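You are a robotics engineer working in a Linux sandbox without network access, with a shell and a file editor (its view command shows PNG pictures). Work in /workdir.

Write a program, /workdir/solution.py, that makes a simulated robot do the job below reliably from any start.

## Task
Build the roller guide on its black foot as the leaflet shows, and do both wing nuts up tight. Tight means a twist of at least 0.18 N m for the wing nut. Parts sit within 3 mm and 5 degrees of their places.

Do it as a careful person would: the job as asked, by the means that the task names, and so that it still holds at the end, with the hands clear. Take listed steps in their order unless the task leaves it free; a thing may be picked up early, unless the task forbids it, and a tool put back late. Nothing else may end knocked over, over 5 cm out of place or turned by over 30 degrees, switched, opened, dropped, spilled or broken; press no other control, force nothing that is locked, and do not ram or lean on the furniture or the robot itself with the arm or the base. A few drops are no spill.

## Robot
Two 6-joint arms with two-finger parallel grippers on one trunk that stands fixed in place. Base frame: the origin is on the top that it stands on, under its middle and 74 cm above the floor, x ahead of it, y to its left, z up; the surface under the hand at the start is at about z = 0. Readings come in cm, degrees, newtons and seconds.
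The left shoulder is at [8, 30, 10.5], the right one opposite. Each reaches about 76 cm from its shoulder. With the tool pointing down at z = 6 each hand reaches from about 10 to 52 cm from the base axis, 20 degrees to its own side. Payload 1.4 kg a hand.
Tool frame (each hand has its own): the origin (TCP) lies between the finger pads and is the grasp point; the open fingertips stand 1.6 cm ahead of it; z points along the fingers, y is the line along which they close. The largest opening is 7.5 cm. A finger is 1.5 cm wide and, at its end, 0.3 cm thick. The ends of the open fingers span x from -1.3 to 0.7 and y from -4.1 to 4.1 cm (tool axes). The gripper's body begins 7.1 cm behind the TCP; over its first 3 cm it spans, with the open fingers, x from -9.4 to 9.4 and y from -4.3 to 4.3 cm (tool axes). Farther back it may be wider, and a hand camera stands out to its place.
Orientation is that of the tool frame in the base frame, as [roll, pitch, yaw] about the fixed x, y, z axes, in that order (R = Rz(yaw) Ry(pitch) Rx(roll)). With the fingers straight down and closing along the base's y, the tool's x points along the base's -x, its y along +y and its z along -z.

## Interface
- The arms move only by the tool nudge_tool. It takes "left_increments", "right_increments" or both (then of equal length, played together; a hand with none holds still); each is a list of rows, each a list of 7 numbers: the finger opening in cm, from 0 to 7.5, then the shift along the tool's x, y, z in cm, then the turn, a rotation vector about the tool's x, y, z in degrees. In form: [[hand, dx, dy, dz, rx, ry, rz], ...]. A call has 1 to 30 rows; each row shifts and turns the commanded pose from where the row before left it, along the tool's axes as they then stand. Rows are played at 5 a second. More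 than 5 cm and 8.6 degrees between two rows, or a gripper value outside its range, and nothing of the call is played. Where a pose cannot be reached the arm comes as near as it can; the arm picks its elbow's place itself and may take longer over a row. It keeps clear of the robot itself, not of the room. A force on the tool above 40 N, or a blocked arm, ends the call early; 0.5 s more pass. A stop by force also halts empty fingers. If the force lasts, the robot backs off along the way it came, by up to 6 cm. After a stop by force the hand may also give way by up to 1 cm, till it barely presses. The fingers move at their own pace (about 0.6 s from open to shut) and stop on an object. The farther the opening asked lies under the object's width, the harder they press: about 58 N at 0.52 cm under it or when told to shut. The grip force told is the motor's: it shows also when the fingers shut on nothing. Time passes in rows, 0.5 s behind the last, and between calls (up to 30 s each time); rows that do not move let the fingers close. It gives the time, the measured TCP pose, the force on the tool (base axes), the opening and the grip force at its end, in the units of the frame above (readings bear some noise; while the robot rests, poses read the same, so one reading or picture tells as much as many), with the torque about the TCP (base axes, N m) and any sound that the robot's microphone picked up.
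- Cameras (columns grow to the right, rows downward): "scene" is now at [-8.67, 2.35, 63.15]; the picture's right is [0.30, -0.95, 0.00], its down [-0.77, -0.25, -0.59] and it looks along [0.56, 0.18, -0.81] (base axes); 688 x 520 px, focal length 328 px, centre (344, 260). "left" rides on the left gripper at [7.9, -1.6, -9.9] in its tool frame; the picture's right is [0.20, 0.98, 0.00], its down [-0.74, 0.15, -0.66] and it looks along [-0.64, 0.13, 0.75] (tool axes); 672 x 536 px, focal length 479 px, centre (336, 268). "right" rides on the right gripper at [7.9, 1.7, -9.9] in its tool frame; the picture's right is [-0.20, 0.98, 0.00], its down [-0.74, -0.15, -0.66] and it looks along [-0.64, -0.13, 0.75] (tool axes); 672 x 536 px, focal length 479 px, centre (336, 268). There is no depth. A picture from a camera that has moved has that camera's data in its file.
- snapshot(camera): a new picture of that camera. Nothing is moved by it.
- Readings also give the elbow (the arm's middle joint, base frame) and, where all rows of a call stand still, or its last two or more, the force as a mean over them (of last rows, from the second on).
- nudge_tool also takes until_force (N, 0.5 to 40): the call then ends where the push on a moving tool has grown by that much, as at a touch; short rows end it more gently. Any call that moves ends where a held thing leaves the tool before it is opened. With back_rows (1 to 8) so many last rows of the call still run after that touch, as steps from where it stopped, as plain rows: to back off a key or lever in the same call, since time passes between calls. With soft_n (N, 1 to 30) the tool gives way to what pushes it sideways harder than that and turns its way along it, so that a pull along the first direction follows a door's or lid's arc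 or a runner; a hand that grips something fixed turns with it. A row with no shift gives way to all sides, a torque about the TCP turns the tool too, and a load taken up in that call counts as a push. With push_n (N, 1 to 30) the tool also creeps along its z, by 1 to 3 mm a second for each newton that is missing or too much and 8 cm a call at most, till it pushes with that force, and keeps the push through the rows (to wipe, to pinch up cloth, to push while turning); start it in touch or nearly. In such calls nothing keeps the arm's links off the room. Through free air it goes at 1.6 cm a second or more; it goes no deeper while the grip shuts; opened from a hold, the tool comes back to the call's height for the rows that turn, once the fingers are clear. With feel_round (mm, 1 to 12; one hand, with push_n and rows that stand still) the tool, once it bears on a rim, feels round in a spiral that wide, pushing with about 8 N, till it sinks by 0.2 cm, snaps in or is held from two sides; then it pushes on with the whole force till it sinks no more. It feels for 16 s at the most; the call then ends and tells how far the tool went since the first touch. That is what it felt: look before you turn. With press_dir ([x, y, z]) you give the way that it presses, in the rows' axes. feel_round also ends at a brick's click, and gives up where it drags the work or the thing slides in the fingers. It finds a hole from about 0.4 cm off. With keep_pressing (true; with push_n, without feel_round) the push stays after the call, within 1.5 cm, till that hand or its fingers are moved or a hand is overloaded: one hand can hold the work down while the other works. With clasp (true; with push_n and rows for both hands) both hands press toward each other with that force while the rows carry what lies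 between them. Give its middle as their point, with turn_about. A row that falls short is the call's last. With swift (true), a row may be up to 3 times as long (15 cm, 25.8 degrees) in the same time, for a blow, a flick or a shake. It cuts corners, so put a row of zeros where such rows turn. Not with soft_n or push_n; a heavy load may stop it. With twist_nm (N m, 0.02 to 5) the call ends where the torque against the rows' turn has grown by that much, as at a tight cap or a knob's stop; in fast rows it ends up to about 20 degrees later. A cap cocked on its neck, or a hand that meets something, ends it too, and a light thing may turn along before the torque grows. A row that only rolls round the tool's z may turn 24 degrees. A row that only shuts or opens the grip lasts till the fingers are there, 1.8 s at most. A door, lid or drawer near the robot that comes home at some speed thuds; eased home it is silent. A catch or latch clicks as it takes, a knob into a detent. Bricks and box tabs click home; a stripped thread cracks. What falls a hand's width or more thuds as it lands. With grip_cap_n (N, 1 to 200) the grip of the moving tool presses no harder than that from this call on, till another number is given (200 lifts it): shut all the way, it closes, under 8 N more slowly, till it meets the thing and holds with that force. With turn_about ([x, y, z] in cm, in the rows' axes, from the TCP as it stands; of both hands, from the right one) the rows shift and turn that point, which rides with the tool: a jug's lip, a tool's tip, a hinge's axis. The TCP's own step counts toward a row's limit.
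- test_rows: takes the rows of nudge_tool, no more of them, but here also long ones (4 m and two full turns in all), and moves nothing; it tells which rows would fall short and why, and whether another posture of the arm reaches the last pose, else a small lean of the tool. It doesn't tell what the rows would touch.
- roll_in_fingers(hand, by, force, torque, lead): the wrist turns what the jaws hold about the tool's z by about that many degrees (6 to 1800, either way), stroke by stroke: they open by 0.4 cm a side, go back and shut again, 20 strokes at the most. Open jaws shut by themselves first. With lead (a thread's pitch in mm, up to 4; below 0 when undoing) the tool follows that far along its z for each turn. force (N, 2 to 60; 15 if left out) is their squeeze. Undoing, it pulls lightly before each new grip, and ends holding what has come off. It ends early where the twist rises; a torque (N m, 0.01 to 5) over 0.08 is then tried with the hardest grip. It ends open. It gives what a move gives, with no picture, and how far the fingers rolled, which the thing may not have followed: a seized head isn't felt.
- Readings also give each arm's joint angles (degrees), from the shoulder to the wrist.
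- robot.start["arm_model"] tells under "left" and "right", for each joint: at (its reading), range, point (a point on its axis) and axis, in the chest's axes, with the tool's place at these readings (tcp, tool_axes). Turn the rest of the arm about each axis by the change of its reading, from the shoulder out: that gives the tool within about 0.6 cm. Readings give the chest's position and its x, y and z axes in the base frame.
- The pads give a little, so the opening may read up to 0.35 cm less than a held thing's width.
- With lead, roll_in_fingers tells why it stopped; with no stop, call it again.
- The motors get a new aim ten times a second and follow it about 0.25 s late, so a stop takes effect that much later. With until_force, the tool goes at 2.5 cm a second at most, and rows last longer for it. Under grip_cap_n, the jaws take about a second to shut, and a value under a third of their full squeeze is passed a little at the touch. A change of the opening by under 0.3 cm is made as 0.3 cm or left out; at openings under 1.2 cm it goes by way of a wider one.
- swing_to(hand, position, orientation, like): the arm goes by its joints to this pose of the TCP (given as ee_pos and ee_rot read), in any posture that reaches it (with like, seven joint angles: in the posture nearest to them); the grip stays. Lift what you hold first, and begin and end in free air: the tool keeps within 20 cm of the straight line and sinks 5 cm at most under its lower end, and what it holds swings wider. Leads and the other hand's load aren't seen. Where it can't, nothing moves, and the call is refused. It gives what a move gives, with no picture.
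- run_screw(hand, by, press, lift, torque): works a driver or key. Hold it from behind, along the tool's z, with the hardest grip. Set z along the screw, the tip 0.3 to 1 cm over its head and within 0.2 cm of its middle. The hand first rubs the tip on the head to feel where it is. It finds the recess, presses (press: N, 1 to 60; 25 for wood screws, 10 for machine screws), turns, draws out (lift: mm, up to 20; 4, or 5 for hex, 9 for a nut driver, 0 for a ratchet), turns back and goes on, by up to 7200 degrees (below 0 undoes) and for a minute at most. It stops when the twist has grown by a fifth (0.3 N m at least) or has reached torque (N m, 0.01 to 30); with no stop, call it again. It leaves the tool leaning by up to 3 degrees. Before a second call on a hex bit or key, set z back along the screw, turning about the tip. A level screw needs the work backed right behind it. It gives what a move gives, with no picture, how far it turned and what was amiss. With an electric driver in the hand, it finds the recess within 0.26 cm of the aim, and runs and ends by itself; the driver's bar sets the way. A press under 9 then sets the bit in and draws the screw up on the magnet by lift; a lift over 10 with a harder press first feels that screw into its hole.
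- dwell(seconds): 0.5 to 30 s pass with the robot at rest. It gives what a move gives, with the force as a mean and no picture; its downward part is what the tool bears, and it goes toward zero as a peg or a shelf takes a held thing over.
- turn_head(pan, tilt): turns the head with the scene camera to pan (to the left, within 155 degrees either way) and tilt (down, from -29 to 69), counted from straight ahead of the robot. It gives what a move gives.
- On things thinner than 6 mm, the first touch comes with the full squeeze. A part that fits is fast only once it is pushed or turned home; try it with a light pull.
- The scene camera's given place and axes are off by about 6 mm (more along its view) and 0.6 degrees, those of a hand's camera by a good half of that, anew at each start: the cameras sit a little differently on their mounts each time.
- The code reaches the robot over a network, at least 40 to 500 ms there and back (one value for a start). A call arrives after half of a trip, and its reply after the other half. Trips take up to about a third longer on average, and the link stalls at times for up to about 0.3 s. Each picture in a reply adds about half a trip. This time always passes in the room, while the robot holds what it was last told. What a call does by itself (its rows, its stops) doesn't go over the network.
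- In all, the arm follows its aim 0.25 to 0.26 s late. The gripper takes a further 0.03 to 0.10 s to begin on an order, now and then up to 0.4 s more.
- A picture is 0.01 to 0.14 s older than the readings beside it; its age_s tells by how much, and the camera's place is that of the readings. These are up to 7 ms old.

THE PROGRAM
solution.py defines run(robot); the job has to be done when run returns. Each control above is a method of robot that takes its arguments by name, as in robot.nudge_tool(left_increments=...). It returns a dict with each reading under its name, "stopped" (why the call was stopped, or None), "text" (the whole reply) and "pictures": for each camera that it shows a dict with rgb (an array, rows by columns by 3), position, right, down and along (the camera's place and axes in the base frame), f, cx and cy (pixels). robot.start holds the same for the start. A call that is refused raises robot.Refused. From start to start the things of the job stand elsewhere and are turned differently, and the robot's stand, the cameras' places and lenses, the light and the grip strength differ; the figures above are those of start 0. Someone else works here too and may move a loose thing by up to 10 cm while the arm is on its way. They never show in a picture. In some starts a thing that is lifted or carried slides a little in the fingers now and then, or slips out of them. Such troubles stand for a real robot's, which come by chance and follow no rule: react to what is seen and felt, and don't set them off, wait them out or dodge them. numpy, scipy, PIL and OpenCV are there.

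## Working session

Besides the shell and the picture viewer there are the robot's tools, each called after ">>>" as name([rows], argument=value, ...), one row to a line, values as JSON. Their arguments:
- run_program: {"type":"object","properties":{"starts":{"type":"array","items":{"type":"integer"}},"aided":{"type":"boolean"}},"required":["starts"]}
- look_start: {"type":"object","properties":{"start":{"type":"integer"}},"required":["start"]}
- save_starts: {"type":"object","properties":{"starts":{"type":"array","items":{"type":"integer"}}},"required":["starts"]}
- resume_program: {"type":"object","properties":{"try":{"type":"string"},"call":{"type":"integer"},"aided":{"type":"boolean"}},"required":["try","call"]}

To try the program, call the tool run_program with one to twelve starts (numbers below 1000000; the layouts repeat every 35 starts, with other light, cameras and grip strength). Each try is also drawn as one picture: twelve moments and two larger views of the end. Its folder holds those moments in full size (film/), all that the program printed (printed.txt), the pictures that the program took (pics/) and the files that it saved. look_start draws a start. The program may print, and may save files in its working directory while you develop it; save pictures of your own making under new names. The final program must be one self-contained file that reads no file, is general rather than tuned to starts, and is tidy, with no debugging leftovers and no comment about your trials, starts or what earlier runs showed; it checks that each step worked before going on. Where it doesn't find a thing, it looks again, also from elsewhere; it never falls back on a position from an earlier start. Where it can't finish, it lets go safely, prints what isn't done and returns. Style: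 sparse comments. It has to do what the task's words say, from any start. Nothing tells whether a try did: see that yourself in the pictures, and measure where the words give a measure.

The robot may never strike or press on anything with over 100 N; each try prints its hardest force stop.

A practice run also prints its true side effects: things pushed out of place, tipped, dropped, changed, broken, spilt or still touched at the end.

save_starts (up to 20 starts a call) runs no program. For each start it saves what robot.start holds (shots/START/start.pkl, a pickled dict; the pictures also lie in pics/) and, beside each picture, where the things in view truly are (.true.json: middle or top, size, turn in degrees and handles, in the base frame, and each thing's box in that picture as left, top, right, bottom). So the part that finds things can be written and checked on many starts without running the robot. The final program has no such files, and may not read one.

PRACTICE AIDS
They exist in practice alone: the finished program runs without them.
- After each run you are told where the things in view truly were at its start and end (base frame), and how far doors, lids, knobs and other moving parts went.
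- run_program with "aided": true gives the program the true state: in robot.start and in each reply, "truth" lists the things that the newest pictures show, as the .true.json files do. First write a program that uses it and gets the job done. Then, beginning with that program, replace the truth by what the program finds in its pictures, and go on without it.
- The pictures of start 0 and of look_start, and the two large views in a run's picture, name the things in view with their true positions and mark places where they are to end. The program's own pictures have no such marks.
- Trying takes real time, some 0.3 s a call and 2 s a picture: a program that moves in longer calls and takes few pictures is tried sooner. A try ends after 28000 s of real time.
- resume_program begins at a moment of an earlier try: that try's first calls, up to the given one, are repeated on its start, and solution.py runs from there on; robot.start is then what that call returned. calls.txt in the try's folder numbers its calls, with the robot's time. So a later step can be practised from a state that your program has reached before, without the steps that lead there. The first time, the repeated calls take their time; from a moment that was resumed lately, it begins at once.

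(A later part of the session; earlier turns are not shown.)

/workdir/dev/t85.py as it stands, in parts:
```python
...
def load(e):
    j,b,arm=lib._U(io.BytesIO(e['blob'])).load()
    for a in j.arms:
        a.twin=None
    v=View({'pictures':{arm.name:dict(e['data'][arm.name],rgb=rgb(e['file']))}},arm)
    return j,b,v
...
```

```bash
cd /workdir && sed -n 400,720p dev/src/k_job.py
```

```text
        self.foot.loosen(slack(0.02, 0, 0, 0.1))
        if missing(self.track(view, self.foot, NUDGE, SHOVE)):
            raise Lost("the foot is not where it was")

    def pins(self, seat):
        """The axle that a seat's part must go over, if any."""
        return [part for part in self.built if part.kind == "axle" and part.seat.x == seat.x and seat.kind != "rail"]

    def seat_pose(self, seat, spin, height):
        """The pose of a part on its way to its seat, in line with the axle if there is one."""
        x, y = next((apply(pin.local(), (seat.mouth - 0.6) * Z[None])[0, :2] for pin in self.pins(seat)), (seat.x, 0))
        return self.foot.pose() @ standing(x, y, height, spin)

    def spin_for(self, arm, seat):
        """How the held part is best turned as it goes to its seat, or None."""
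        part, foot = arm.load, self.foot.pose()
        grasp = inverse(part.local())
        if seat.kind == "nut":
            stroke = self.stroke(arm, foot, seat.x, [tool_pitch(grasp)], 0.15)
            return stroke and stroke.low + np.pi - tool_yaw(grasp) - heading(foot)
        goals = seat_poses(foot, seat)
        k, _ = cheapest(arm, putting(goals, grasp), part.width + 1.4, self.obstacles(arm), self.doubt)
        return None if k is None else heading(inverse(foot) @ goals[k])

    def insert(self, arm, seat):
        part, spin = arm.load, self.spin_for(arm, seat)
        part.failures += 1
        if spin is None or part.failures > 4:
            self.put_aside(arm)
            raise Setback(f"the {part.kind} has to be taken anew")

        def holes():
            return apply(part.local(), spots)

        def place():
            return (inverse(self.seat_pose(seat, spin, 0)) @ part.pose())[:3, 3]

        def tool(height):
            return self.seat_pose(seat, spin, height) @ inverse(part.local())

        def entered():
            return place()[2] < seat.mouth - 0.45

        def check():
            view = self.look(arm)
            if seat.kind != "axle" or not entered():
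                self.check_load(arm, view)
            self.check_foot(view)
            for pin in self.pins(seat):
                self.track(view, pin)
            say('   miss', self.miss(part, seat))  #D
            if lean(part.pose()) > 14 * DEG:
                raise Setback(f"the {part.kind} has turned in the fingers")

        spots, side, headroom = np.outer(STUDS if seat.kind == "rail" else (0,), X), 0, 1.3
        for pin in self.pins(seat):
            pin.loosen(slack(0.01, 0, 0.8))
        self.travel(arm, arm.reach(tool(max(seat.top + 1.8, OVER_PINS))))
        for offset in OFFSETS:
            check()
            if place()[2] > seat.top + 4:
                self.move(arm, arm.line(tool(seat.top + 3)), 1.5)
            arm.edge_to(arm.lowered(arm.reach(tool(seat.mouth)), holes(), seat.top + headroom))
            check()
            if place()[2] < seat.top + 0.5:
                headroom = min(headroom + 1, 3.3)
                continue
            shift = np.r_[offset * (side, 1), 0] @ turn(-tool_yaw(arm.pose()) * Z)
            if not arm.aim_at(holes(), apply(self.seat_pose(seat, spin, seat.mouth), spots) + shift, 0.06):
                continue
            self.move(arm, arm.lowered(arm.q, holes(), max(seat.mouth - 0.85, seat.release)), 0.3)
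            say('sunk', offset * (side, 1), self.miss(part, seat), arm.force)  #D
            if seat.kind == "nut":
                return self.start_nut(arm, seat)
            # A part that seems to stop too high is farther out than it seems.
            side, touch = side or (-1 if place()[2] > seat.mouth - 0.08 else 1), arm.q
            for sideways in STIRS:
                if not entered():
                    arm.stir(arm.lowered(touch, holes(), part.pose()[2, 3]), holes().mean(0), sideways)
                    shift = (part.pose() - self.seat_pose(seat, spin, 0))[:3, 3] * (1, 1, 0)
                    say('   stirred', sideways, self.miss(part, seat))  #D
            if entered():
                self.move(arm, arm.line(frame(shift) @ tool(seat.release - 0.1)), 0.4)
                check()
                if place()[2] < seat.release + 0.4 and (seat.kind == "axle" or norm(place()[:2]) < 0.55):
                    break
            self.move(arm, arm.line(raised(arm.pose(), seat.top + 0.5 - place()[2]), tool(seat.top + 1.3)), 0.8)
        else:
            raise Setback(f"the {part.kind} did not go on")
        self.release(arm, seat, spin)

    def release(self, arm, seat, spin):
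        part = arm.load
        self.leave(arm, seat, inverse(self.foot.pose()) @ self.seat_pose(seat, spin, seat.rest),
                   slack(0.06, 0.03, 1.2 if seat.kind == "axle" else 0.5, 0.5 * (seat.kind == "rail")))
        self.rise(arm, 4)
        self.confirm(arm, part)

    def leave(self, arm, seat, pose, sigmas):
        part = self.let_go(arm, pose, sigmas, self.foot)
        part.seat = seat
        self.built.append(part)

    def confirm(self, arm, part):
        """See that a part has come to rest at its seat, if need be from several sides. If not, it is loose again."""
        scores, others = [], self.viewpoints(arm, part.middle(), 4)
        while True:
            view = self.look(arm)
            self.check_foot(view)
            fit = self.track(view, part, slack(0.05, 1.3, 3), slack(0.8, 0.05, 1), slack(0.6, 1.3, 3))
            if fit.length > 30:
                scores.append(fit.score)
            truly(self, part)  #D
            off = part.local()[:3, 3] - (part.seat.x, 0, part.seat.rest)
            seated = norm(off[:2]) < 0.4 and abs(off[2]) < 0.3
            # From one side, an axle that stands beside its socket can look like one that stands in it.
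            done = fit.score > 0.68 and seated and len(scores) > (part.kind == "axle")
            q = None if done else next((q for q in others if norm(q - view.q) > 30 * DEG), None)
            if q is None:
                break
            self.travel(arm, q, OPEN)
        seen = scores and max(np.mean(scores) + 0.15, scores[-1]) > 0.68
        if not (seen and seated):
            self.built.remove(part)
            part.failures = -1
            if not seen:
                self.seek(part)
            raise Setback(f"the {part.kind} is not at its seat")

    def audit(self):
        """See that the parts built in so far are still there; one that is not is loose again."""
        rolled = [part.seat.x for part in self.built if part.kind == "roller"]
        scores = {part: [] for part in self.built if part.kind not in ("washer", "bush") or part.seat.x not in rolled}
        place = self.foot.middle()
        arm, _ = min(self.choices(), key=lambda choice: choice[1] - len(list(self.viewpoints(choice[0], place, 3))))
        self.ready(arm, self.foot)
        for q in self.viewpoints(arm, place, 5):
            self.travel(arm, q, OPEN)
            view = self.look(arm)
            self.check_foot(view)
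            for part in list(scores):
                fit = view.measure(part, self.bodies, slack(0.06, 0.03, 1))
                say('   audit', part.kind, part.seat.x, fit.score, int(fit.length))  #D
                if fit.length > 60:
                    scores[part].append(fit.score)
                    if fit.score > 0.62:
                        del scores[part]
            if not scores:
                return
        for part in reversed(scores):
            if len(scores[part]) > 1:
                self.built.remove(part)
                self.seek(part)
                raise Setback(f"a {part.kind} has come off")

    # ------------------------------------------------------------ wing nuts

    def workable(self, foot, least):
        return all(any(self.stroke(arm, foot, x, least=least) for arm in self.arms) for x in STUDS)

    def make_room(self):
        """Where a nut could not be turned, slide the foot by its rail to the nearest place where both can."""
        foot, rail = self.foot.pose(), next(part for part in self.built if part.kind == "rail")
        if self.workable(foot, 0.4):
            return
        around = self.obstacles(None, self.foot, *self.built)
        around = around[(around[:, 2] < 8) & (norm(around - foot[:3, 3]) < 32)]
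        obstacles = {arm: self.obstacles(arm, self.foot, *self.built) for arm in self.arms}
        moves = np.mgrid[-18:19:1.5, -18:19:1.5, 0:1, 0:1, 0:1, -45 * DEG:46 * DEG:15 * DEG].reshape(6, -1).T
        studs = apply(foot @ small(moves), np.outer(STUDS, X))
        reach = np.min([np.abs(norm((studs - arm.base)[..., :2]) - 29) for arm in self.arms], 0)
        moves = moves[np.all((reach < 11) & (norm(studs) > 17), 1)]
        for move in sorted(moves, key=lambda move: norm(move * (1, 1, 0, 0, 0, 10))):
            way = foot @ small(np.outer(np.linspace(0, 1, 9), move))
            gaps = (np.abs(apply(inverse(way), around)[..., :2]) - (9, 4)).max(2).min(1, initial=9)
            if gaps.min() > min(gaps[0] - 0.1, 1.5) and all(
                    self.workable(frame(1.2 * miss) @ way[-1], 0.45) for miss in (X, -X, Y, -Y)):
                transfer = best_transfer([(*choice, TILTS) for choice in self.choices()], "rail", rail.pose(),
                                         way[-1:] @ rail.local(), obstacles, self.doubt)
                if transfer:
                    return self.slide(rail, transfer, way)
        raise Lost("there is no room to turn the nuts")

    def slide(self, rail, transfer, way):
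        arm = transfer.arm
        say('slide', way[0, :2, 3], way[-1, :2, 3], (heading(way[-1]) - heading(way[0])) / DEG, *show(transfer))  #D
        self.ready(arm, rail)
        self.hover(rail, transfer)
        self.check_foot(self.look(arm))
        self.clasp(rail, transfer)
        grasp = inverse(self.foot.pose()) @ arm.pose()
        try:
            path = arm.line(*raised(way[1:], -0.2) @ grasp)
            self.move(arm, path, 0.6)
            for _ in range(3):
                if arm.aim is not None and norm(gap(arm.pose(), arm.true(path[-1]))[:3]) > 0.5:
                    arm.play(arm.aim + np.outer((0.25, 0.5, 0.75, 1, 1, 1), path[-1] - arm.q))
                    say('   dragged', gap(arm.pose(), arm.true(path[-1]))[:3], arm.force)  #D
        finally:
            foot = arm.pose() @ inverse(grasp)
            self.foot.reset(standing(*foot[:2, 3], 0, heading(foot)), slack(0.4, yaw=3))
        self.recover()
        self.confirm(arm, rail)

    def start_nut(self, arm, seat):
        """Give a nut that has been set on its stud its first half turn."""
        nut = arm.load
        spin = heading(inverse(self.foot.pose()) @ nut.pose())
        poses = self.foot.pose() @ standing(seat.x, 0, 6.25) @ hinge(2, spin - np.linspace(0, np.pi, 27)[1:])
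        if not arm.play(arm.lead(arm.reach(poses @ inverse(nut.local())))):
            raise Setback(f"the {arm.name} arm was stopped: {arm.stopped}")
        say('started', self.miss(nut, seat), arm.force, arm.torque)  #D
        self.leave(arm, seat, standing(seat.x, 0, 6.45, heading(inverse(self.foot.pose()) @ nut.pose())),
                   slack(0.03, 0.12, 1.0, 8))
        nut.turned, nut.tight = np.pi, False

    def screw(self, nut):
        """Turn a nut down half a turn at a time, till it is tight. If it moved much, both are tried again."""
        x, turned = nut.seat.x, nut.turned
        strokes = [(cost, arm, self.stroke(arm, self.foot.pose(), x, least=0.2)) for arm, cost in self.choices()]
        strokes = [(cost - stroke.ease, arm, stroke) for cost, arm, stroke in strokes if stroke]
        if not strokes:
            self.make_room()
            raise Setback("the nut could not be turned where it was")
        _, arm, stroke = min(strokes, key=lambda entry: entry[0])
        self.ready(arm, nut)
        for _ in range(24):
            if self.half_turn(arm, nut, stroke):
                break
        else:
            raise Setback("the nut does not get tight")
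        self.rise(arm, 2.5)
        nut.tight = nut.tested = True
        for other in self.nuts() if nut.turned - turned > 70 * DEG else ():
            other.tested = False

    def half_turn(self, arm, nut, stroke):
        """Take a nut by its wings and turn it as far as the wrist goes. True if it got tight."""
        def way(height, yaws):
            return turning(arm, self.foot.pose(), nut.seat.x, height, np.asarray(yaws), stroke.tilt)

        def start():
            return min(stroke.low + 25 * DEG + (heading(nut.pose()) - stroke.low - 25 * DEG) % np.pi, stroke.high)

        def yaw():
            return stroke.low + np.pi / 2 + wrap(tool_yaw(arm.pose()) - stroke.low - np.pi / 2)

        height = max(nut.local()[2, 3], 6.0) + 0.15
        if norm(apply(arm.pose(), PAD[None])[0] - nut.middle()) > 1.5:
            self.travel(arm, way(height + 2.0, start()), NUT_OPENING)
            self.check_foot(self.look(arm))
        elif arm.grip != NUT_OPENING:
            arm.set_grip(NUT_OPENING)
        self.move(arm, way(height + 0.5, np.linspace(yaw(), start(), 20)), 3.0)
        view = self.look(arm)
        self.check_foot(view)
        self.track(view, nut, slack(0.02, 0.15, 1, 20))
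        truly(self, nut)  #D
        self.move(arm, way(height, [start()]), 0.4)
        arm.set_grip(0)
        say('stroke %.1f' % (nut.turned / np.pi), 'z', nut.local()[2, 3], 'from', (start() - stroke.low) / DEG, 'w', arm.opening, 'pad', apply(inverse(self.foot.pose()) @ arm.pose(), PAD[None])[0] - (nut.seat.x, 0, 0))  #D
        if arm.opening < 0.8:
            self.built.remove(nut)
            raise Lost("the nut is not on its stud")
        before, foot, tight = yaw(), heading(self.foot.pose()), False
        if nut.turned > 8.5 * np.pi or nut.local()[2, 3] < 6.12:
            tight = self.tighten(arm, way(height, np.arange(before, stroke.low - DEG, -4 * DEG)))
        else:
            yaws = np.linspace(before, stroke.low, int((before - stroke.low) / (7 * DEG)) + 2)[1:]
            arm.play(arm.lead(way(height - 0.1, yaws)))
            say('   wound', arm.force, arm.torque)  #D
        angle = before - yaw() - wrap(foot - heading(self.foot.pose()))
        nut.turned += angle
        nut.origin = nut.origin @ standing(0, 0, -0.05 * angle / np.pi * (not tight), -angle)
        nut.loosen(slack(0.005, 0.01, 0.1, 5))
        self.foot.loosen(slack(0.08, 0, 0, 0.8))
        arm.set_grip(NUT_OPENING)
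        return tight

    def tighten(self, arm, path):
        """Turn by small steps, pressing the foot down. True at full twist, or if the foot turns along all the same."""
        aims, tight = path + arm.pushing(path, PAD, -PRESS * Z), False
        log = []  #D
        for rows in np.array_split(aims, (len(aims) + 3) // 4):
            if not arm.play(rows):
                raise Setback(f"the {arm.name} arm was stopped: {arm.stopped}")
            twist = arm.torque[2]
            log.append('%.2f' % twist)  #D
            if twist > 0.35:
                before = heading(self.foot.pose())
                fit = self.track(self.look(arm), self.foot, NUDGE, SHOVE, wary=True)
                log.append('(%.1f)' % (wrap(before - heading(self.foot.pose())) / DEG))  #D
                tight = twist > TWIST or missing(fit) or wrap(before - heading(self.foot.pose())) > 3 * DEG
                if tight:
                    print(f"A nut holds against {twist:.2f} N m.")
                    break
        say('   tight' if tight else '   gentle', *log, arm.force)  #D
        arm.relax()
        return tight

    def left_to_do(self):
        return ([f"fit the {seat.kind} at {seat.x:+} cm along the foot" for seat in self.vacant()]
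                + [f"tighten the nut at {nut.seat.x:+} cm along the foot" for nut in self.nuts() if not nut.tested])


def run(robot):
    job = Job(robot)
    for stage in (job.build, job.stand_clear):
        try:
            stage()
        except Exception as trouble:
            import traceback; isinstance(trouble, Setback) or say(traceback.format_exc())  #D
            print("Giving up:", trouble)
    left = job.left_to_do()
    print("Not done: " + "; ".join(left) if left else "The guide is built and both nuts are tight.")
```

```bash
cd /workdir && cat dev/src/j_bench.py
```

```text
# ---------------------------------------------------------------- the bench

HEAD_SWEEPS = ([(45, 55), (0, 55), (-45, 55)], [(25, 48), (-20, 48), (70, 62), (-75, 66)])
GOOD = {"nut": 0.5, "leaflet": 0.5}
TRIES = 3
NUDGE, SHOVE = slack(0.25, 0.01, 0.1, 2), slack(1.2, 0.01, 0.1, 8)


def good(body, fit):
    return fit.score > GOOD.get(body.kind, 0.6)


def missing(fit):
    """Whether a large thing is not there, though its place is in plain view."""
    return fit.score < 0.45 and fit.length > 300


def vague(kind, pose, error):
    """The uncertainty of a thing that is known by its silhouette."""
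    return slack(error, yaw=30 if kind == "nut" else 12 if not upright(pose) else 0 if kind in ROUND else 5)


def merged(sightings):
    """One sighting for each group that shows the same thing, with the merits added up."""
    groups = []
    for sighting in sorted(sightings, key=lambda s: -s.merit):
        reach = 5.0 if sighting.kind in DECKS else 2.4
        group = next((g for g in groups if TINTS[g[0].kind] == TINTS[sighting.kind]
                      and norm(centre(g[0]) - centre(sighting)) < reach), None)
        group.append(sighting) if group else groups.append([sighting])
    for group in groups:
        parties = ([s for s in group if s.kind == leader.kind and upright(s.pose) == upright(leader.pose)]
                   for leader in group)
        party = max(parties, key=lambda members: sum(s.merit ** 3 for s in members))
        shift = np.mean([centre(s) for s in party], 0) - centre(party[0])
        yield Sighting(sum(s.merit for s in party), party[0].kind, frame(shift * (1, 1, 0)) @ party[0].pose)


def best_of_each(sightings):
    return list({s.kind: s for s in sorted(sightings, key=lambda s: s.merit) if s.merit > 0}.values())


def centre(sighting):
    return apply(sighting.pose, SHAPES[sighting.kind].middle[None])[0]


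class Bench:
    """The things on the table as far as they are known, and the ways of looking at them."""

    def __init__(self, robot):
        self.robot, self.belief = robot, Belief()
        self.arms = left, right = [Arm(robot, name, self.belief) for name in ("left", "right")]
        left.twin, right.twin = right, left
        self.bodies, self.built, self.calibrated, self.decoys = [], [], [], []
        self.foot = self.leaflet = None
        self.surveys = 0
        for arm in self.arms:
            jaws = self.add("jaws", np.eye(4), slack(0.02, 0.02, 0.1, 0.1), arm)
            view = View(robot.start, arm)
            fit = view.measure(jaws, [])
            if fit.score > 0.3:
                self.belief.update(view.relative(jaws), fit)
            self.forget(jaws)

    def add(self, kind, pose, sigmas, holder=None, trust=0.0):
        self.bodies.append(Body(self.belief, kind, pose, sigmas, holder, trust))
        return self.bodies[-1]

    def forget(self, body):
        if body in self.bodies:
            for child in [other for other in self.bodies if other.holder is body]:
                self.forget(child)
            self.bodies.remove(body)
            self.belief.spare.append(body.part)

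    def loose(self):
        """The holders and the parts that are neither built in nor held."""
        kept = [self.foot, self.leaflet] + self.built + [arm.load for arm in self.arms]
        return [body for body in self.bodies if body not in kept]

    def vacant(self):
        return [seat for seat in SEATS if seat not in [part.seat for part in self.built]]

    def obstacles(self, mover, *ignored):
        """Points on the things and on the other arm; with no mover, on all of the robot's stand."""
        points = [apply(body.pose(), BACKDROP if body is self.leaflet else body.shape.skin)
                  for body in self.bodies if body not in ignored and body.holder not in self.arms]
        points += [COLUMN + arm.base * (1, 1, 0) for arm in self.arms if arm is not mover]
        return np.vstack(points + [TRUNK] * (mover is None))

    # ------------------------------------------------------------ moving

    def travel(self, arm, goal, grip=None):
        """Go to a posture, over the things on the table."""
        opening, obstacles = grip or arm.opening, self.obstacles(arm)
        path, margin = route(arm, arm.q, goal, opening, obstacles)
        if margin < -0.3:
            ends = [np.r_[q[0], HIGH[1:]] for q in (arm.q, goal)]
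            legs = [route(arm, a, b, opening, obstacles) for a, b in zip([arm.q] + ends, ends + [goal])]
            if min(leg[1] for leg in legs) > margin:
                path = np.vstack([leg[0] for leg in legs])
                margin = min(leg[1] for leg in legs)  #D
        margin < -0.3 and say('route margin', margin)  #D
        self.move(arm, path, 3.5, grip=grip)

    def move(self, arm, path, pace, grip=None):
        if not arm.follow(path, pace, grip):
            raise Setback(f"the {arm.name} arm was stopped: {arm.stopped}")

    def rise(self, arm, height, pace=1.5):
        """Lift the hand, swerving where it cannot go straight up."""
        def merit(path, most, penalty=0.0):
            fits = arm.room(path).min() > min(arm.room(arm.q), 2 * DEG) - DEG and path[:, 2].min() > 30 * DEG
            return min(self_gap(arm, path, arm.opening).min(), most) - penalty - 9 * (not fits)

        start = arm.pose()
        out = unit((start[:3, 3] - arm.base) * (1, 1, 0))
        swung = arm.lowered(arm.q, np.zeros((1, 3)), start[2, 3] + height)
        options = [(min(self_gap(arm, np.linspace(arm.q, swung, 9)[1:], arm.opening).min(), 0.3) - 0.2, swung)]
        for back in (0, 0.25, -0.25, 0.6, -0.6, 1.2):
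            path = arm.line(raised(start, min(height, 2.0)), frame(height * (Z - back * out)) @ start)
            options.append((merit(path, 0.3, 0.15 * abs(back)), path))
        for slant in circle(height, height, sides=12):
            path = arm.line(frame(slant) @ start)
            options.append((merit(path, -0.3), path))
        self.move(arm, max(options, key=lambda option: option[0])[1], pace)

    def park(self, arm):
        parked = PARKED * (np.sign(arm.base[1]), 1, 1, 1, 1, 1)
        if norm(arm.q - parked) > 10 * DEG:
            high = np.r_[arm.q[0], HIGH[1:]]
            rise = route(arm, arm.q, high, arm.opening, self.obstacles(arm))[0] if self.bodies else high
            self.move(arm, np.vstack([rise, np.r_[parked[0], HIGH[1:]], parked]), 4.0)

    # ------------------------------------------------------------ the scene camera

    def survey(self):
        """Find everything anew, with the arms out of the way."""
        for arm in self.arms:
            self.park(arm)
        pictures = []
        for pan, tilt in HEAD_SWEEPS[self.surveys % 2]:
            self.robot.turn_head(pan=pan, tilt=tilt)
            pictures.append(Picture(self.robot.snapshot(camera="scene")["pictures"]["scene"]))
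        self.surveys += 1
        if not self.leaflet:
            self.leaflet = self.add("leaflet", locate_leaflet(pictures), slack(1.2, 0.05, 0.5, 2), trust=1)
        for body in self.loose():
            self.forget(body)
        tops = [self.table_in(picture) for picture in pictures]
        bigs = [best_of_each(map(self.weighed, top.big_things())) for top in tops]
        decks = best_of_each(merged(sum(bigs, [])))
        for deck in decks:
            self.enter(deck._replace(merit=deck.merit / len(tops)), 1.1)
        if not self.foot:
            raise Lost("the foot was not seen")
        if all(deck.kind != "foot" for deck in decks):
            decks.append(Sighting(0, "foot", self.foot.pose()))
        parts = []
        for top, own in zip(tops, bigs):
            own = dict(next((s for s in own if s.kind == deck.kind and norm(centre(s) - centre(deck)) < 4), deck)[1:]
                       for deck in decks)
            foot = nearest_twin(own["foot"], self.foot.pose())
            top.hide([cloud for body in self.built for cloud in clouds(body.kind, foot @ body.local())], 0.9)
            parts += [s for s in top.parts(own.items()) if self.on_bench(centre(s))]
        for part in sorted(merged(parts), key=lambda s: -s.merit):
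            self.enter(part._replace(merit=part.merit / len(tops)), 1.1)
        say('survey', *['%s(%.0f,%.0f)%.1f' % (b.kind[:3], *b.middle()[:2], b.trust) for b in self.bodies])  #D

    def weighed(self, sighting):
        """A sighting of the foot or a holder, with the merit that is left in view of what is known."""
        merit, place = sighting.merit * self.on_bench(centre(sighting)), centre(sighting)
        if sighting.kind == "foot" and self.foot and self.foot.trust >= SURE:
            merit *= norm(place - self.foot.middle()) < 15
        elif sighting.kind == "foot":
            merit = merit ** 4 * 0.2 ** sum(norm(place - decoy) < 8 for decoy in self.decoys)
        return sighting._replace(merit=merit)

    def table_in(self, picture):
        top = TopView(picture, picture.pose, (-25, -70), (88, 85))
        for arm in self.arms:
            top.hide_robot(arm_clouds(arm, arm.q, arm.opening), 1.2)
        top.hide_robot([solid.corners for solid in POLE], 1.5)
        top.hide([apply(self.leaflet.pose(), np.array(leaflet(18)))], 1.0)
        return top

    def on_bench(self, place):
        behind = apply(inverse(self.leaflet.pose()), place[None])[0, 0]
        return -68 < behind < 16 and min(norm(place - arm.base) for arm in self.arms) < 75

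    def enter(self, sighting, error):
        """Take a sighting into the list of things."""
        trust, kind, pose = sighting
        if kind == "foot":
            if not self.foot or self.foot.trust < SURE:
                self.forget(self.foot)
                if pose[:2, 0] @ (self.arms[0].base - pose[:3, 3])[:2] < 0:
                    pose = pose @ hinge(2, np.pi)  # so that the far seats are filled first
                self.foot = self.add(kind, pose, slack(error, yaw=4), trust=0.5)
            else:
                pose = nearest_twin(pose, self.foot.pose())
                if norm(gap(pose, self.foot.pose()) * (1, 1, 0, 0, 0, 12)) > 3.5:
                    self.foot.reset(pose, slack(1.6, yaw=6))
            return
        for holder in self.bodies:
            nested, nests = NESTS.get(holder.kind, (None, ()))
            for nest in nests if nested == kind and upright(pose) else ():
                off = pose[:3, 3] - apply(holder.pose(), np.array([nest]))[0]
                if norm(off) < 2.2 and abs(pose[2, 3] - nest[2]) < 0.1:
                    for twin in [b for b in self.bodies if b.holder is holder and norm(b.local()[:3, 3] - nest) < 1]:
                        self.forget(twin)
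                    return self.add(kind, frame(nest), slack(0.1, 0.02, 1.0 if kind == "axle" else 0.2), holder, trust)
        if trust < 0.35 and any(body.trust > trust and body.distance(centre(sighting)) < 1.6
                                for body in self.loose() if body.kind not in DECKS or pose[2, 3] < 0.75):
            return
        body = self.add(kind, pose, vague(kind, pose, error), trust=trust)
        if kind in NESTS and any(seat.kind == NESTS[kind][0] for seat in self.vacant()):
            for nest in NESTS[kind][1]:
                self.enter(Sighting(GUESSED, NESTS[kind][0], body.pose() @ frame(nest)), error)
        return body

    # ------------------------------------------------------------ the hand cameras

    def look(self, arm):
        if arm.q[2] < 38 * DEG:  # a stretched arm is slow to come to rest
            arm.note(self.robot.dwell(seconds=1.0))
        return View(self.robot.snapshot(camera=arm.name), arm)

    def track(self, view, body, *drifts, wary=False):
        """Learn from a body in a picture; if it fits badly, allow that it has drifted. Gives the fit."""
        fit, drifted = view.measure(body, self.bodies), None
        for rank, drift in enumerate(drifts, 1):
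            if fit.score < 0.78 or (wary and rank == 1):
                other = view.measure(body, self.bodies, drift)
                needed = 0.07 * rank + (body.holder is view.arm) * min(0.2 * norm(gap(other.pose, fit.pose)[:3]), 0.1)
                if other.score > max(fit.score + needed, 0.45) and other.length > 0.6 * fit.length:
                    fit, drifted = other, drift
        before = body.local()  #D
        if fit.score > 0.45 and (body.trust >= SURE or good(body, fit)):
            if drifted is not None:
                body.loosen(drifted)
            self.belief.update(view.relative(body), fit)
            body.trust = SURE
        note(body, fit, before, drifted)  #D
        return fit

    def look_round(self, view, part, radius=13.0):
        """Make sure of the things that stand near a part; the large ones come first."""
        place = part.middle()
        near = [body for body in self.loose() + [self.foot, self.leaflet]
                if body is not part and (body is part.holder or body.distance(place) < radius)]
        doubtful = []
        for body in sorted(near, key=lambda body: (body is not part.holder, -body.shape.radius)):
            if body.kind in DECKS or body.trust < SURE:
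                fit = self.track(view, body, *[NUDGE] * (body.kind in DECKS))
                if body.trust < SURE and fit.share > 0.7 and body.kind in GRIPS and not body.holder:
                    doubtful.append(body)
        return doubtful

    def sightings(self, view, place):
        """The loose parts that a hand camera sees around a place."""
        top = TopView(view, view.camera(), place[:2] - 17, place[:2] + 17, view.gripper())
        decks = [(body.kind, body.pose()) for body in self.bodies if body.kind in DECKS]
        top.hide([apply(self.leaflet.pose(), np.array(leaflet(18)))], 1.0)
        top.hide_robot([solid.corners + arm.base * (1, 1, 0) for arm in self.arms for solid in ARM_BASE], 1.0)
        top.hide_robot([POLE[0].corners], 1.0)
        top.hide([cloud for body in self.built for cloud in clouds(body.kind, body.pose())], 0.3)
        return [s for s in top.parts(decks, close=True) if self.on_bench(centre(s))]

    def twins(self, kind, place):
        """The loose things that may be the same as one seen at a place."""
        return [body for body in self.loose() if TINTS[body.kind] == TINTS[kind] and norm(body.middle() - place) < 2.8]

    def clashes(self, part, pose):
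        """Whether a loose part at a pose would reach into what is built, other than a pin that it stands on."""
        points, radius = apply(pose, part.shape.skin), part.shape.corners[:, 1].max()
        for body in [self.foot] + self.built if not part.holder else ():
            pin = norm((body.pose() - pose)[:2, 3]) < 0.5 and body.shape.corners[:, 1].max() < radius
            inside = apply(inverse(body.pose()), points)
            if not pin and min(solid.distance(inside).min() for solid in body.shape.solids) < -0.45:
                return True
        return False

    def spot(self, view, place):
        """Enter the parts around a place, in exchange for those that were vaguely known. Gives the sure ones."""
        sure = []
        for sighting in self.sightings(view, place):
            twins = self.twins(sighting.kind, centre(sighting))
            if any(twin.trust >= SURE for twin in twins):
                continue
            for twin in twins:
                self.forget(twin)
            body = self.enter(sighting._replace(merit=1 + sighting.merit), 0.7 if view.arm in self.calibrated else 2.5)
            if not body.holder:
                self.reconsider(view, body)
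            fit = view.measure(body, self.bodies)
            say('spotted', sighting.kind, centre(sighting), sighting.merit, '%.2f/%d/%.1f' % (fit.score, fit.length, fit.surprise))  #D
            plain = fit.score + sighting.merit > 1.35 and fit.length > 110 and fit.surprise < 2.8
            if good(body, fit) and (body.holder or plain) and not self.clashes(body, view.camera() @ fit.pose):
                self.track(view, body)
                sure.append(body)
            elif self.foot.distance(body.middle()) < 4 and not twins:
                self.forget(body)
            else:
                body.failures = min([twin.failures for twin in twins], default=TRIES)
        return sure

    def reconsider(self, view, part):
        """A part may stand otherwise than was thought, or on another level; keep what fits the picture best."""
        def rating(fit):
            return fit.score * min(1, fit.length / 120)

        best, place, eye = rating(view.measure(part, self.bodies, SHOVE)), part.middle(), view.camera()[:3, 3]
        if best > 0.88:
            return
        levels = {0} | {DECKS[body.kind] for body in self.bodies if body.kind in DECKS and body.distance(place) < 4}
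        poses = [part.pose()] + [standing(*place[:2])] * (not upright(part.pose()) and part.kind != "axle")
        poses += [s.pose for s in self.sightings(view, place) if s.kind == part.kind and norm(centre(s) - place) < 3.5]
        others = [body for body in self.bodies if body is not part]
        for pose, level in itertools.product(poses, levels):
            middle = apply(pose, part.shape.middle[None])[0]
            rise = level - apply(pose, part.shape.corners)[:, 2].min()
            pose = frame((eye - middle) * rise / (eye - middle)[2]) @ pose
            rival = self.add(part.kind, pose, vague(part.kind, pose, 0.6))
            fit = view.measure(rival, others)
            self.forget(rival)
            say('   rival', level, upright(pose), '%.2f against %.2f' % (rating(fit), best))  #D
            if rating(fit) > max(best + 0.04, 0.6) and not self.clashes(part, view.camera() @ fit.pose):
                best = rating(fit)
                part.reset(pose, vague(part.kind, pose, 0.6))

    def viewpoints(self, arm, place, count):
        """Postures, unlike one another, from which the hand camera sees a place."""
        bearing = np.arctan2(*(place - arm.base)[1::-1])
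        yaw, pitch, distance = np.array(list(itertools.product(
            (0, 45, -45, 80, -80), (10, 0, 25, 40, 55, -15, -30), (24, 20, 29, 36)))).T
        sight = unit(arm.nominal_mount[:3, 2] + 0.3 * Z + 0.1 * X)
        q = arm.reach(frame(place) @ pointing(bearing + yaw * DEG, pitch * DEG)
                      @ frame(-arm.nominal_mount[:3, 3] - np.outer(distance, sight)))
        free = (arm.room(q) > 4 * DEG) & (apply(arm.true(q), hand_corners(arm, OPEN))[..., 2].min(1) > 8.5)
        space = np.zeros(len(q))
        space[free] = clearance(arm, q[free], OPEN, self.obstacles(arm))
        costs = np.abs(pitch) / 90 + (distance - 24).clip(0) / 12 + (pitch < 0) * 0.5 + 2 * (3.2 - space).clip(0)
        q, costs, chosen = q[space > 1.6], costs[space > 1.6], []
        for _ in range(min(count, len(q))):
            apart = np.min([norm(q - other) for other in chosen], 0) if chosen else -awkwardness(arm, q)
            chosen.append(q[np.argmax(apart - costs - 99 * (apart == 0) * bool(chosen))])
        for _ in range(len(chosen)):
            yield chosen.pop(int(np.argmin(norm(np.array(chosen) - arm.q)) if _ else 0))

    def make_way(self, arm):
        for other in self.arms:
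            if other is not arm:
                self.park(other)

    def ready(self, arm, part):
        """Clear the way for an arm; at its first use, learn its errors by looking at a thing from all round."""
        self.make_way(arm)
        if arm not in self.calibrated:
            mark, views = self.foot if norm(self.foot.middle() - arm.base) < 56 else part, []
            for q in self.viewpoints(arm, mark.middle() * (1, 1, 0.5), 7):
                self.travel(arm, q, OPEN)
                views.append(self.look(arm))
            self.calibrate(arm, mark, views)

    def calibrate(self, arm, mark, views):
        """Fit a thing in all views; while the fits are poor, begin anew with another view."""
        belief, results = self.belief, []
        before = belief.mean, belief.cov, mark.trust
        for first in range(len(views)):
            belief.mean, belief.cov, mark.trust = before[0].copy(), before[1].copy(), before[2]
            scores = []
            for view in views[first:] + views[:first]:
                scores.append(self.track(view, mark, *[SHOVE] * (not scores)).score)
                belief.fade(arm.lash, 0, BACKLASH)
            results.append((np.mean(scores) - GOOD.get(mark.kind, 0.6), (belief.mean, belief.cov, mark.trust)))
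            say('calibrated', first, np.mean(scores))  #D
            if results[-1][0] > 0.18:
                break
        margin, best = max(results, key=lambda result: result[0], default=(0, before))
        belief.mean, belief.cov, mark.trust = best if margin > 0 else before
        if margin <= 0:
            self.decoys.append(mark.middle())
            raise Lost(f"the {mark.kind} is not where it was seen")
        self.calibrated.append(arm)

    def distrust(self):
        """Have the errors of the empty-handed arms learnt again."""
        for arm in [arm for arm in self.calibrated if not arm.load]:
            self.belief.loosen(arm.errors, 0.5 * link_errors())
            self.calibrated.remove(arm)
```

```bash
cd /workdir && cat dev/src/a_base.py; ls runs/052_start126/pics | tail -20; ls runs/052_start128/pics | wc -l; cat dev/harness.py | head -80
```

```text
"""Builds the roller guide on its foot and tightens both wing nuts.

Lengths are in cm and angles in radians. Poses are 4 x 4 matrices in the base frame. One Kalman
filter holds the arms' kinematic errors, the hand cameras' mounts and the pose of every thing; it
is fed by fitting the things' outlines to the hand cameras' pictures.
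"""
import itertools
from collections import namedtuple

import cv2
import numpy as np
from scipy.spatial import ConvexHull, KDTree
from scipy.spatial.transform import Rotation

DEG = np.pi / 180
X, Y, Z = np.eye(3)


class Setback(Exception):
    """A step did not work and may be tried again."""


class Lost(Setback):
    """A thing is not where it was thought to be."""


# ---------------------------------------------------------------- poses

def turn(vector):
    vector = np.asarray(vector, float)
    return Rotation.from_rotvec(vector.reshape(-1, 3)).as_matrix().reshape(vector.shape + (3,))


def turn_vector(R):
    return Rotation.from_matrix(R.reshape(-1, 3, 3)).as_rotvec().reshape(R.shape[:-1])


def frame(place=(0, 0, 0), R=np.eye(3)):
    place = np.asarray(place, float)
    T = np.zeros(np.broadcast_shapes(place.shape[:-1], R.shape[:-2]) + (4, 4))
    T[..., :3, :3], T[..., :3, 3], T[..., 3, 3] = R, place, 1
    return T


def hinge(axis, angle):
    """Pose that turns about coordinate axis 0, 1 or 2."""
    i, j = (axis + 1) % 3, (axis + 2) % 3
    T = np.zeros(np.shape(angle) + (4, 4)) + np.eye(4)
    T[..., i, i] = T[..., j, j] = np.cos(angle)
    T[..., j, i], T[..., i, j] = np.sin(angle), -np.sin(angle)
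    return T


def inverse(T):
    R = np.swapaxes(T[..., :3, :3], -1, -2)
    return frame(-(R @ T[..., :3, 3:])[..., 0], R)


def small(d):
    """Pose of a six-vector: shift, then rotation vector."""
    return frame(d[..., :3], turn(d[..., 3:]))


def gap(A, B):
    """The six-vector d with A = B @ small(d)."""
    D = inverse(B) @ A
    return np.concatenate([D[..., :3, 3], turn_vector(D[..., :3, :3])], -1)


def apply(T, points):
    return points @ np.swapaxes(T[..., :3, :3], -1, -2) + T[..., None, :3, 3]


def standing(x, y, z=0.0, yaw=0.0):
    return frame((x, y, z)) @ hinge(2, yaw)


def raised(T, height):
    return frame(np.multiply.outer(height, Z)) @ T


def heading(T):
    return np.arctan2(T[..., 1, 0], T[..., 0, 0])


def tool_yaw(T):
    """The yaw of a tool with level jaws, as pointing takes it."""
    return np.arctan2(-T[..., 0, 1], T[..., 1, 1])


def tool_pitch(T):
    """How far the fingers of a tool with level jaws are swung from straight down."""
    return np.arctan2(-T[..., 2, 0], -T[..., 2, 2])


def nearest_twin(T, like):
    """Of a pose and the one turned by half a turn, the one more like another."""
    return T if T[:3, 0] @ like[:3, 0] > 0 else T @ hinge(2, np.pi)


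def lean(T):
    return np.arccos(np.clip(T[..., 2, 2], -1, 1))


def pointing(yaw, pitch):
    """Tool orientation with level jaws, the fingers swung from straight down toward yaw."""
    return hinge(2, yaw) @ hinge(1, np.pi - np.asarray(pitch))


def wrap(angle, period=2 * np.pi):
    return (angle + period / 2) % period - period / 2


def norm(v):
    return np.linalg.norm(v, axis=-1)


def unit(v):
    return v / np.maximum(norm(v), 1e-9)[..., None]


489_right.json
489_right.png
492_right.json
492_right.png
495_right.json
495_right.png
502_right.json
502_right.png
506_right.json
506_right.png
509_right.json
509_right.png
512_right.json
512_right.png
514_right.json
514_right.png
517_right.json
517_right.png
519_right.json
519_right.png
426


# ======== development harness
import pickle as _pickle, sys as _sys, types as _types, traceback as _tb, time as _time, os as _os
np.set_printoptions(precision=3, suppress=True, linewidth=200)
_mod = _types.ModuleType('job'); _sys.modules['job'] = _mod
for _k, _v in list(globals().items()):
    if isinstance(_v, type) and _v.__module__ == __name__:
        _v.__module__ = 'job'; setattr(_mod, _k, _v)
LOG = []
class Proxy:
    def __init__(s, robot):
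        s.robot, s.start, s.Refused, s.n, s.truth, s.time = robot, robot.start, robot.Refused, 0, robot.start.get('truth'), robot.start.get('time', 0)
        s.rec('start', {}, robot.start)
    def rec(s, name, kw, r):
        d = {k: v for k, v in r.items() if k != 'pictures'}
        d['pictures'] = {c: {a: b for a, b in p.items() if a != 'rgb'} for c, p in r.get('pictures', {}).items()}
        d['call'], d['kw'], d['n'] = name, kw, s.n
        LOG.append(d)
        if r.get('truth'): s.truth = r['truth']
        s.time = r.get('time', s.time); s.text = r.get('text')
        if r.get('stopped'): say('STOP', r['stopped'][:90])
    def __getattr__(s, name):
        def call(**kw):
            s.n += 1
            try: r = getattr(s.robot, name)(**kw)
            except s.Refused as e:
                LOG.append(dict(call=name, kw=kw, n=s.n, refused=str(e), pictures={})); say('REFUSED', name, e); raise
            s.rec(name, kw, r)
            return r
        return call
PROXY = None
def say(*a):
    a = ['%3d %4.0f' % (PROXY.n, PROXY.time) if PROXY else ''] + [('%.2f' % x if isinstance(x, float) else x) for x in a]
    with open('say.txt', 'a') as f: print(*a, file=f)
    if str(a[1]) == 'cpu': print(*a)
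class _P(_pickle.Pickler):
    def persistent_id(s, o): return 'robot' if isinstance(o, Proxy) else None
class _U(_pickle.Unpickler):
    def persistent_load(s, k): return PROXY
def keep(job):
    with open('state%03d.pkl' % PROXY.n, 'wb') as f: _P(f).dump(job)
def restore(path):
    with open(path, 'rb') as f: j = _U(f).load()
    for b, s in zip(j.built, SEATS): b.seat = getattr(b, 'seat', None) or s
    for b in j.bodies: b.tight = getattr(b, 'tight', False); b.seat = getattr(b, 'seat', None); b.tested = getattr(b, 'tested', False)
    for a in j.arms: a.shyness = getattr(a, 'shyness', .5); a.note(PROXY.last); a.aim = None
    return j
def resumed(robot):
    import glob
    robot.last = robot.start
    if 'left_ee_pos' not in robot.start: robot.last = robot.dwell(seconds=0.5)
    return restore(RESUME)
if 'RESUME' in globals(): _Job, Job = Job, resumed
_main = run
def run(robot):
    global PROXY
    PROXY = Proxy(robot); t = _time.process_time()
    try: _main(PROXY)
    except Exception: _tb.print_exc(file=_sys.stdout)
    finally:
        _pickle.dump(LOG, open('log.pkl', 'wb')); say('cpu', _time.process_time() - t)
```

```bash
cd /workdir && cat dev/src/g_space.py; cat dev/mont.py; cd runs/052_start126/pics; for f in $(ls *_right.json | tail -9); do echo $f $(python -c "
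import json;d=json.load(open('$f'));print({k:(v if not isinstance(v,list) else [round(x,2) for x in v]) for k,v in d.items() if k in('position','along','down','time')})"); done; cd /workdir; python dev/mont.py /tmp/m.png 4 0.5 $(ls runs/052_start126/pics/*_right.png | tail -8)
```

```text
# ---------------------------------------------------------------- room to move

HAND = [box((-10.0, 1.2), (-5.2, 5.2), (-12.5, -6.7)), rod(3.6, -20, -9, -4.45, sides=12)]
CAMERA = Solid(list(itertools.product((-1.9, 1.9), (-1.9, 1.9), (-3.0, 0.4))))
STALK = box((0, 7.9), (-2.8, 2.8), (-13.5, -10.0))
ARM_BASE = [box((-3.8, 3.8), (-10, 10), (0, 0.5)), rod(4, 0, 10.5, sides=12)]
POLE = [rod(5.5, 0, 0.8, sides=12), Solid(circle(3.3, 0, sides=12), circle(3.3, 50, -16, sides=12))]
TRUNK = POLE[0].skin(1.5)
COLUMN = np.vstack([solid.skin(1.5) for solid in ARM_BASE + [rod(4.5, 10, 40, sides=12)]])
BACKDROP = np.vstack([Solid(leaflet(0), [(18, y, 0) for y in (-21.4, 21.4)]).skin(1.2),
                      np.mgrid[17:18, -80:81:3, 0:52:3].reshape(3, -1).T])
PAD = np.array([0.05, 0, 1.2])
SNUG = 0.8
# The robot keeps balls on the hand (x, y, z, radius) off capsules on itself (two ends, radius).
GUARD_FINGER = np.array([(-0.1, 0.05, 0.5, 1.8), (0.2, 1.85, -5.1, 1.8)])
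GUARD_HAND = np.array([(-3.6, -2.3, -4.8, 4.9), (-3.6, 2.3, -4.8, 4.9), (-8.2, -5.3, -6.2, 2.3), (-8.2, 5.3, -6.2, 2.3),
                       (-2.6, 0, -10, 5.3), (-4.6, 0, -8.4, 6.2), (-4.4, 0, -18.4, 4.8)])
GUARD_POLE = [((3, 0, 2.8), (-12.7, 0, 39.3), 1.3), ((-0.6, 0, 0), (-0.6, 0, -1), 5.5)]
GUARD_BASE = [((-0.2, 0, -6.4), (-0.2, 0, 4.3), 4.9), ((0.4, -7.6, -3.4), (0.4, 7.6, -3.4), 3.2)]
GUARD_UPPER_ARM = [((-0.7, 0, -1.4), (-0.1, 0, 1.5), 3.6), ((-0.1, 0, 1.5), (-4.2, 0, 25.7), 3.7)]


def finger_corners(opening):
    return np.vstack([solid.corners + side * opening / 2 * Y for side in FINGERS for solid in FINGERS[side]]
                     + [(0, side * opening / 2, 1.6) for side in FINGERS])


def hand_corners(arm, opening):
    return np.vstack([finger_corners(opening), apply(arm.nominal_mount, CAMERA.corners)]
                     + [solid.corners for solid in HAND])


def limbs(arm, q):
    """Middles of balls, 5 cm in radius, that cover the upper arm and then the forearm and wrist."""
    chain = arm.chain(q)
    shoulder, elbow, wrist, knuckle = (T[..., None, :3, 3] for T in chain[1:5])
    shares = np.linspace(0, 1, 7)[:, None]
    return np.concatenate([shoulder + shares * (elbow - shoulder), elbow + shares * (wrist - elbow), knuckle,
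                           apply(chain[4], -6 * X[None])], -2)


def arm_clouds(arm, q, opening):
    """Clouds of points whose hulls cover an arm from its base plate to its finger tips."""
    tool, balls = arm.true(q), limbs(arm, q)
    ball = 5 * unit(np.array(list(itertools.product((-1, 0, 1), repeat=3))))
    hand = [solid.corners + side * opening / 2 * Y for side in FINGERS for solid in FINGERS[side]]
    hand += [solid.corners for solid in HAND + [STALK]] + [apply(arm.nominal_mount, CAMERA.corners)]
    return ([solid.corners + arm.base * (1, 1, 0) for solid in ARM_BASE] + [apply(tool, points) for points in hand]
            + [np.vstack([a + ball, b + ball]) for a, b in zip(balls, balls[1:])])


def self_gap(arm, q, opening):
    """For each posture, how far the arm is from where the robot would stop it as too near to itself."""
    def nearest(points, radii, capsules):
        gaps = []
        for a, b, radius in capsules:
            span, off = np.subtract(b, a), points - a
            gaps.append(norm(off - np.clip(off @ span / (span @ span), 0, 1)[..., None] * span) - radius - radii)
        return np.min(gaps, (0, -1))

    chain, camera = arm.chain(q), arm.nominal_mount[:3, 3] * (1.1, 1.2, 1.08)
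    fingers = GUARD_FINGER + (0, opening / 2, 0, 0.35 * (1 - opening / OPEN))
    hand = np.vstack([fingers, fingers * (1, -1, 1, 1), GUARD_HAND, np.r_[camera, 2.2]])
    balls = np.concatenate([apply(chain[6], hand[:, :3]), apply(chain[4], np.array([(-7.7, 0, 1.9)]))], -2)
    radii = np.r_[hand[:, 3], 3.3]
    return np.min([nearest(balls, radii, GUARD_POLE),
                   nearest(limbs(arm, q)[..., 7:14, :], 4.5, GUARD_POLE),
                   nearest(balls - arm.base, radii, GUARD_BASE),
                   nearest(balls - arm.base * (1, -1, 1), radii, GUARD_BASE),
                   nearest(apply(inverse(chain[1]), balls), radii, GUARD_UPPER_ARM)], 0) - arm.shyness


def hand_distance(arm, points, opening):
    """Distance from the hand to points in the tool's frame; the fingers may come nearer than the rest."""
    mirrored = points.copy()
    mirrored[..., 1] = np.abs(points[..., 1]) - opening / 2
    return np.min([solid.distance(mirrored) + 0.65 for solid in FINGERS[1]]
                  + [solid.distance(points) for solid in HAND + [STALK]]
                  + [CAMERA.distance(apply(inverse(arm.nominal_mount), points))], 0)


def clearance(arm, q, opening, obstacles):
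    """For each posture, the least gap between the arm and the table, itself or the obstacles' points."""
    tools, balls, corners = arm.true(q), limbs(arm, q)[:, 4:], hand_corners(arm, opening)
    gaps = np.min([apply(tools, corners[corners[:, 2] < -4])[..., 2].min(1), balls[..., 2].min(1) - 6,
                   self_gap(arm, q, opening)], 0)
    tall = KDTree(obstacles[obstacles[:, 2] > 4])
    for k, tool in enumerate(tools):
        points = apply(inverse(tool), obstacles)
        points = points[norm(points - (-2, 0, -9)) < 17]
        gaps[k] = hand_distance(arm, points, opening).min(initial=gaps[k])
        gaps[k] = min(gaps[k], tall.query(balls[k])[0].min() - 5)
    return gaps


def route(arm, start, goal, opening, obstacles, height=8.0):
    """A joint path to a posture that rises over all that stands on the table."""
    t = np.linspace(0, 1, 41)[1:, None]
    across = np.clip((t - 0.15) / 0.7, 0, 1)
    bump = np.sin(np.pi / 2 * np.clip(np.minimum(t, 1 - t) / 0.25, 0, 1))
    straight = start + (goal - start) * across ** 2 * (3 - 2 * across)
    corners = hand_corners(arm, opening)
    if arm.load:
        corners = np.vstack([corners, apply(arm.load.local(), arm.load.shape.corners)])
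    ends = np.array([start, goal])
    places, room = arm.true(ends)[:, :2, 3], clearance(arm, ends, opening, obstacles)
    best, best_margin = straight, -np.inf
    detours = itertools.product((0, 4, 8, 13, 20, 30, 45), (0, 20, 45))
    for lift, fold in sorted(detours, key=lambda detour: detour[0] + 1.2 * detour[1]):
        path = straight + bump * DEG * np.array([0, -lift - 0.8 * fold, fold, -0.5 * fold, 0, 0])
        path = path.clip(np.minimum(arm.low + DEG, ends.min(0)), np.maximum(arm.high - DEG, ends.max(0)))
        tools = arm.true(path)
        away = norm(tools[:, None, :2, 3] - places)
        wrists = apply(inverse(arm.chain(path)[0]) @ arm.chain(path)[4], np.zeros((1, 3)))[..., 0]
        margin = (apply(tools, corners)[..., 2].min(1) - np.minimum(height, 2.5 * away.min(1))).min()
        margin -= 99 * (wrists.min() < 5)
        if margin > best_margin:
            wanted = np.minimum(1.5, (room - 0.3 + 0.2 * away).min(1))
            margin = min(margin, (clearance(arm, path[::2], opening, obstacles) - wanted[::2]).min())
        if margin > best_margin:
            best, best_margin = path, margin
        if margin >= 0:
            break
    return best, best_margin


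import sys
from PIL import Image, ImageDraw
def mont(files,out,cols=3,scale=1.0,labels=None):
    ims=[Image.open(f).convert('RGB') if isinstance(f,str) else Image.fromarray(f) for f in files]
    w=int(max(i.width for i in ims)*scale);h=int(max(i.height for i in ims)*scale)
    rows=(len(ims)+cols-1)//cols
    M=Image.new('RGB',(w*cols,h*rows))
    for k,i in enumerate(ims):
        j=i.resize((int(i.width*scale),int(i.height*scale)),Image.LANCZOS)
        ImageDraw.Draw(j).text((3,3),str(labels[k]) if labels else (files[k][-22:] if isinstance(files[k],str) else str(k)),fill=(255,0,255))
        M.paste(j,(w*(k%cols),h*(k//cols)))
    M.save(out)
if __name__=='__main__':
    mont(sys.argv[4:],sys.argv[1],int(sys.argv[2]),float(sys.argv[3]))
492_right.json {'position': [14.91, 15.42, 14.55], 'down': [0.25, 0.14, 0.96], 'along': [0.34, 0.91, -0.22]}
495_right.json {'position': [14.8, 15.38, 13.56], 'down': [0.25, 0.14, 0.96], 'along': [0.34, 0.91, -0.22]}
502_right.json {'position': [14.91, 15.43, 10.56], 'down': [0.25, 0.15, 0.96], 'along': [0.34, 0.91, -0.24]}
506_right.json {'position': [14.86, 15.14, 13.3], 'down': [0.24, 0.11, 0.96], 'along': [0.34, 0.92, -0.19]}
509_right.json {'position': [12.06, 0.82, 13.31], 'down': [0.23, 0.13, 0.97], 'along': [0.35, 0.91, -0.2]}
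512_right.json {'position': [11.58, 0.3, 21.86], 'down': [0.29, 0.37, 0.88], 'along': [0.33, 0.83, -0.45]}
514_right.json {'position': [28.66, 1.66, 12.72], 'down': [0.13, 0.22, 0.97], 'along': [-0.4, 0.91, -0.15]}
517_right.json {'position': [27.31, 4.25, 18.41], 'down': [-0.01, 0.43, 0.9], 'along': [-0.37, 0.83, -0.41]}
519_right.json {'position': [-9.94, 7.81, 17.84], 'down': [0.24, -0.03, 0.97], 'along': [0.9, 0.38, -0.21]}
```

View /tmp/m.png

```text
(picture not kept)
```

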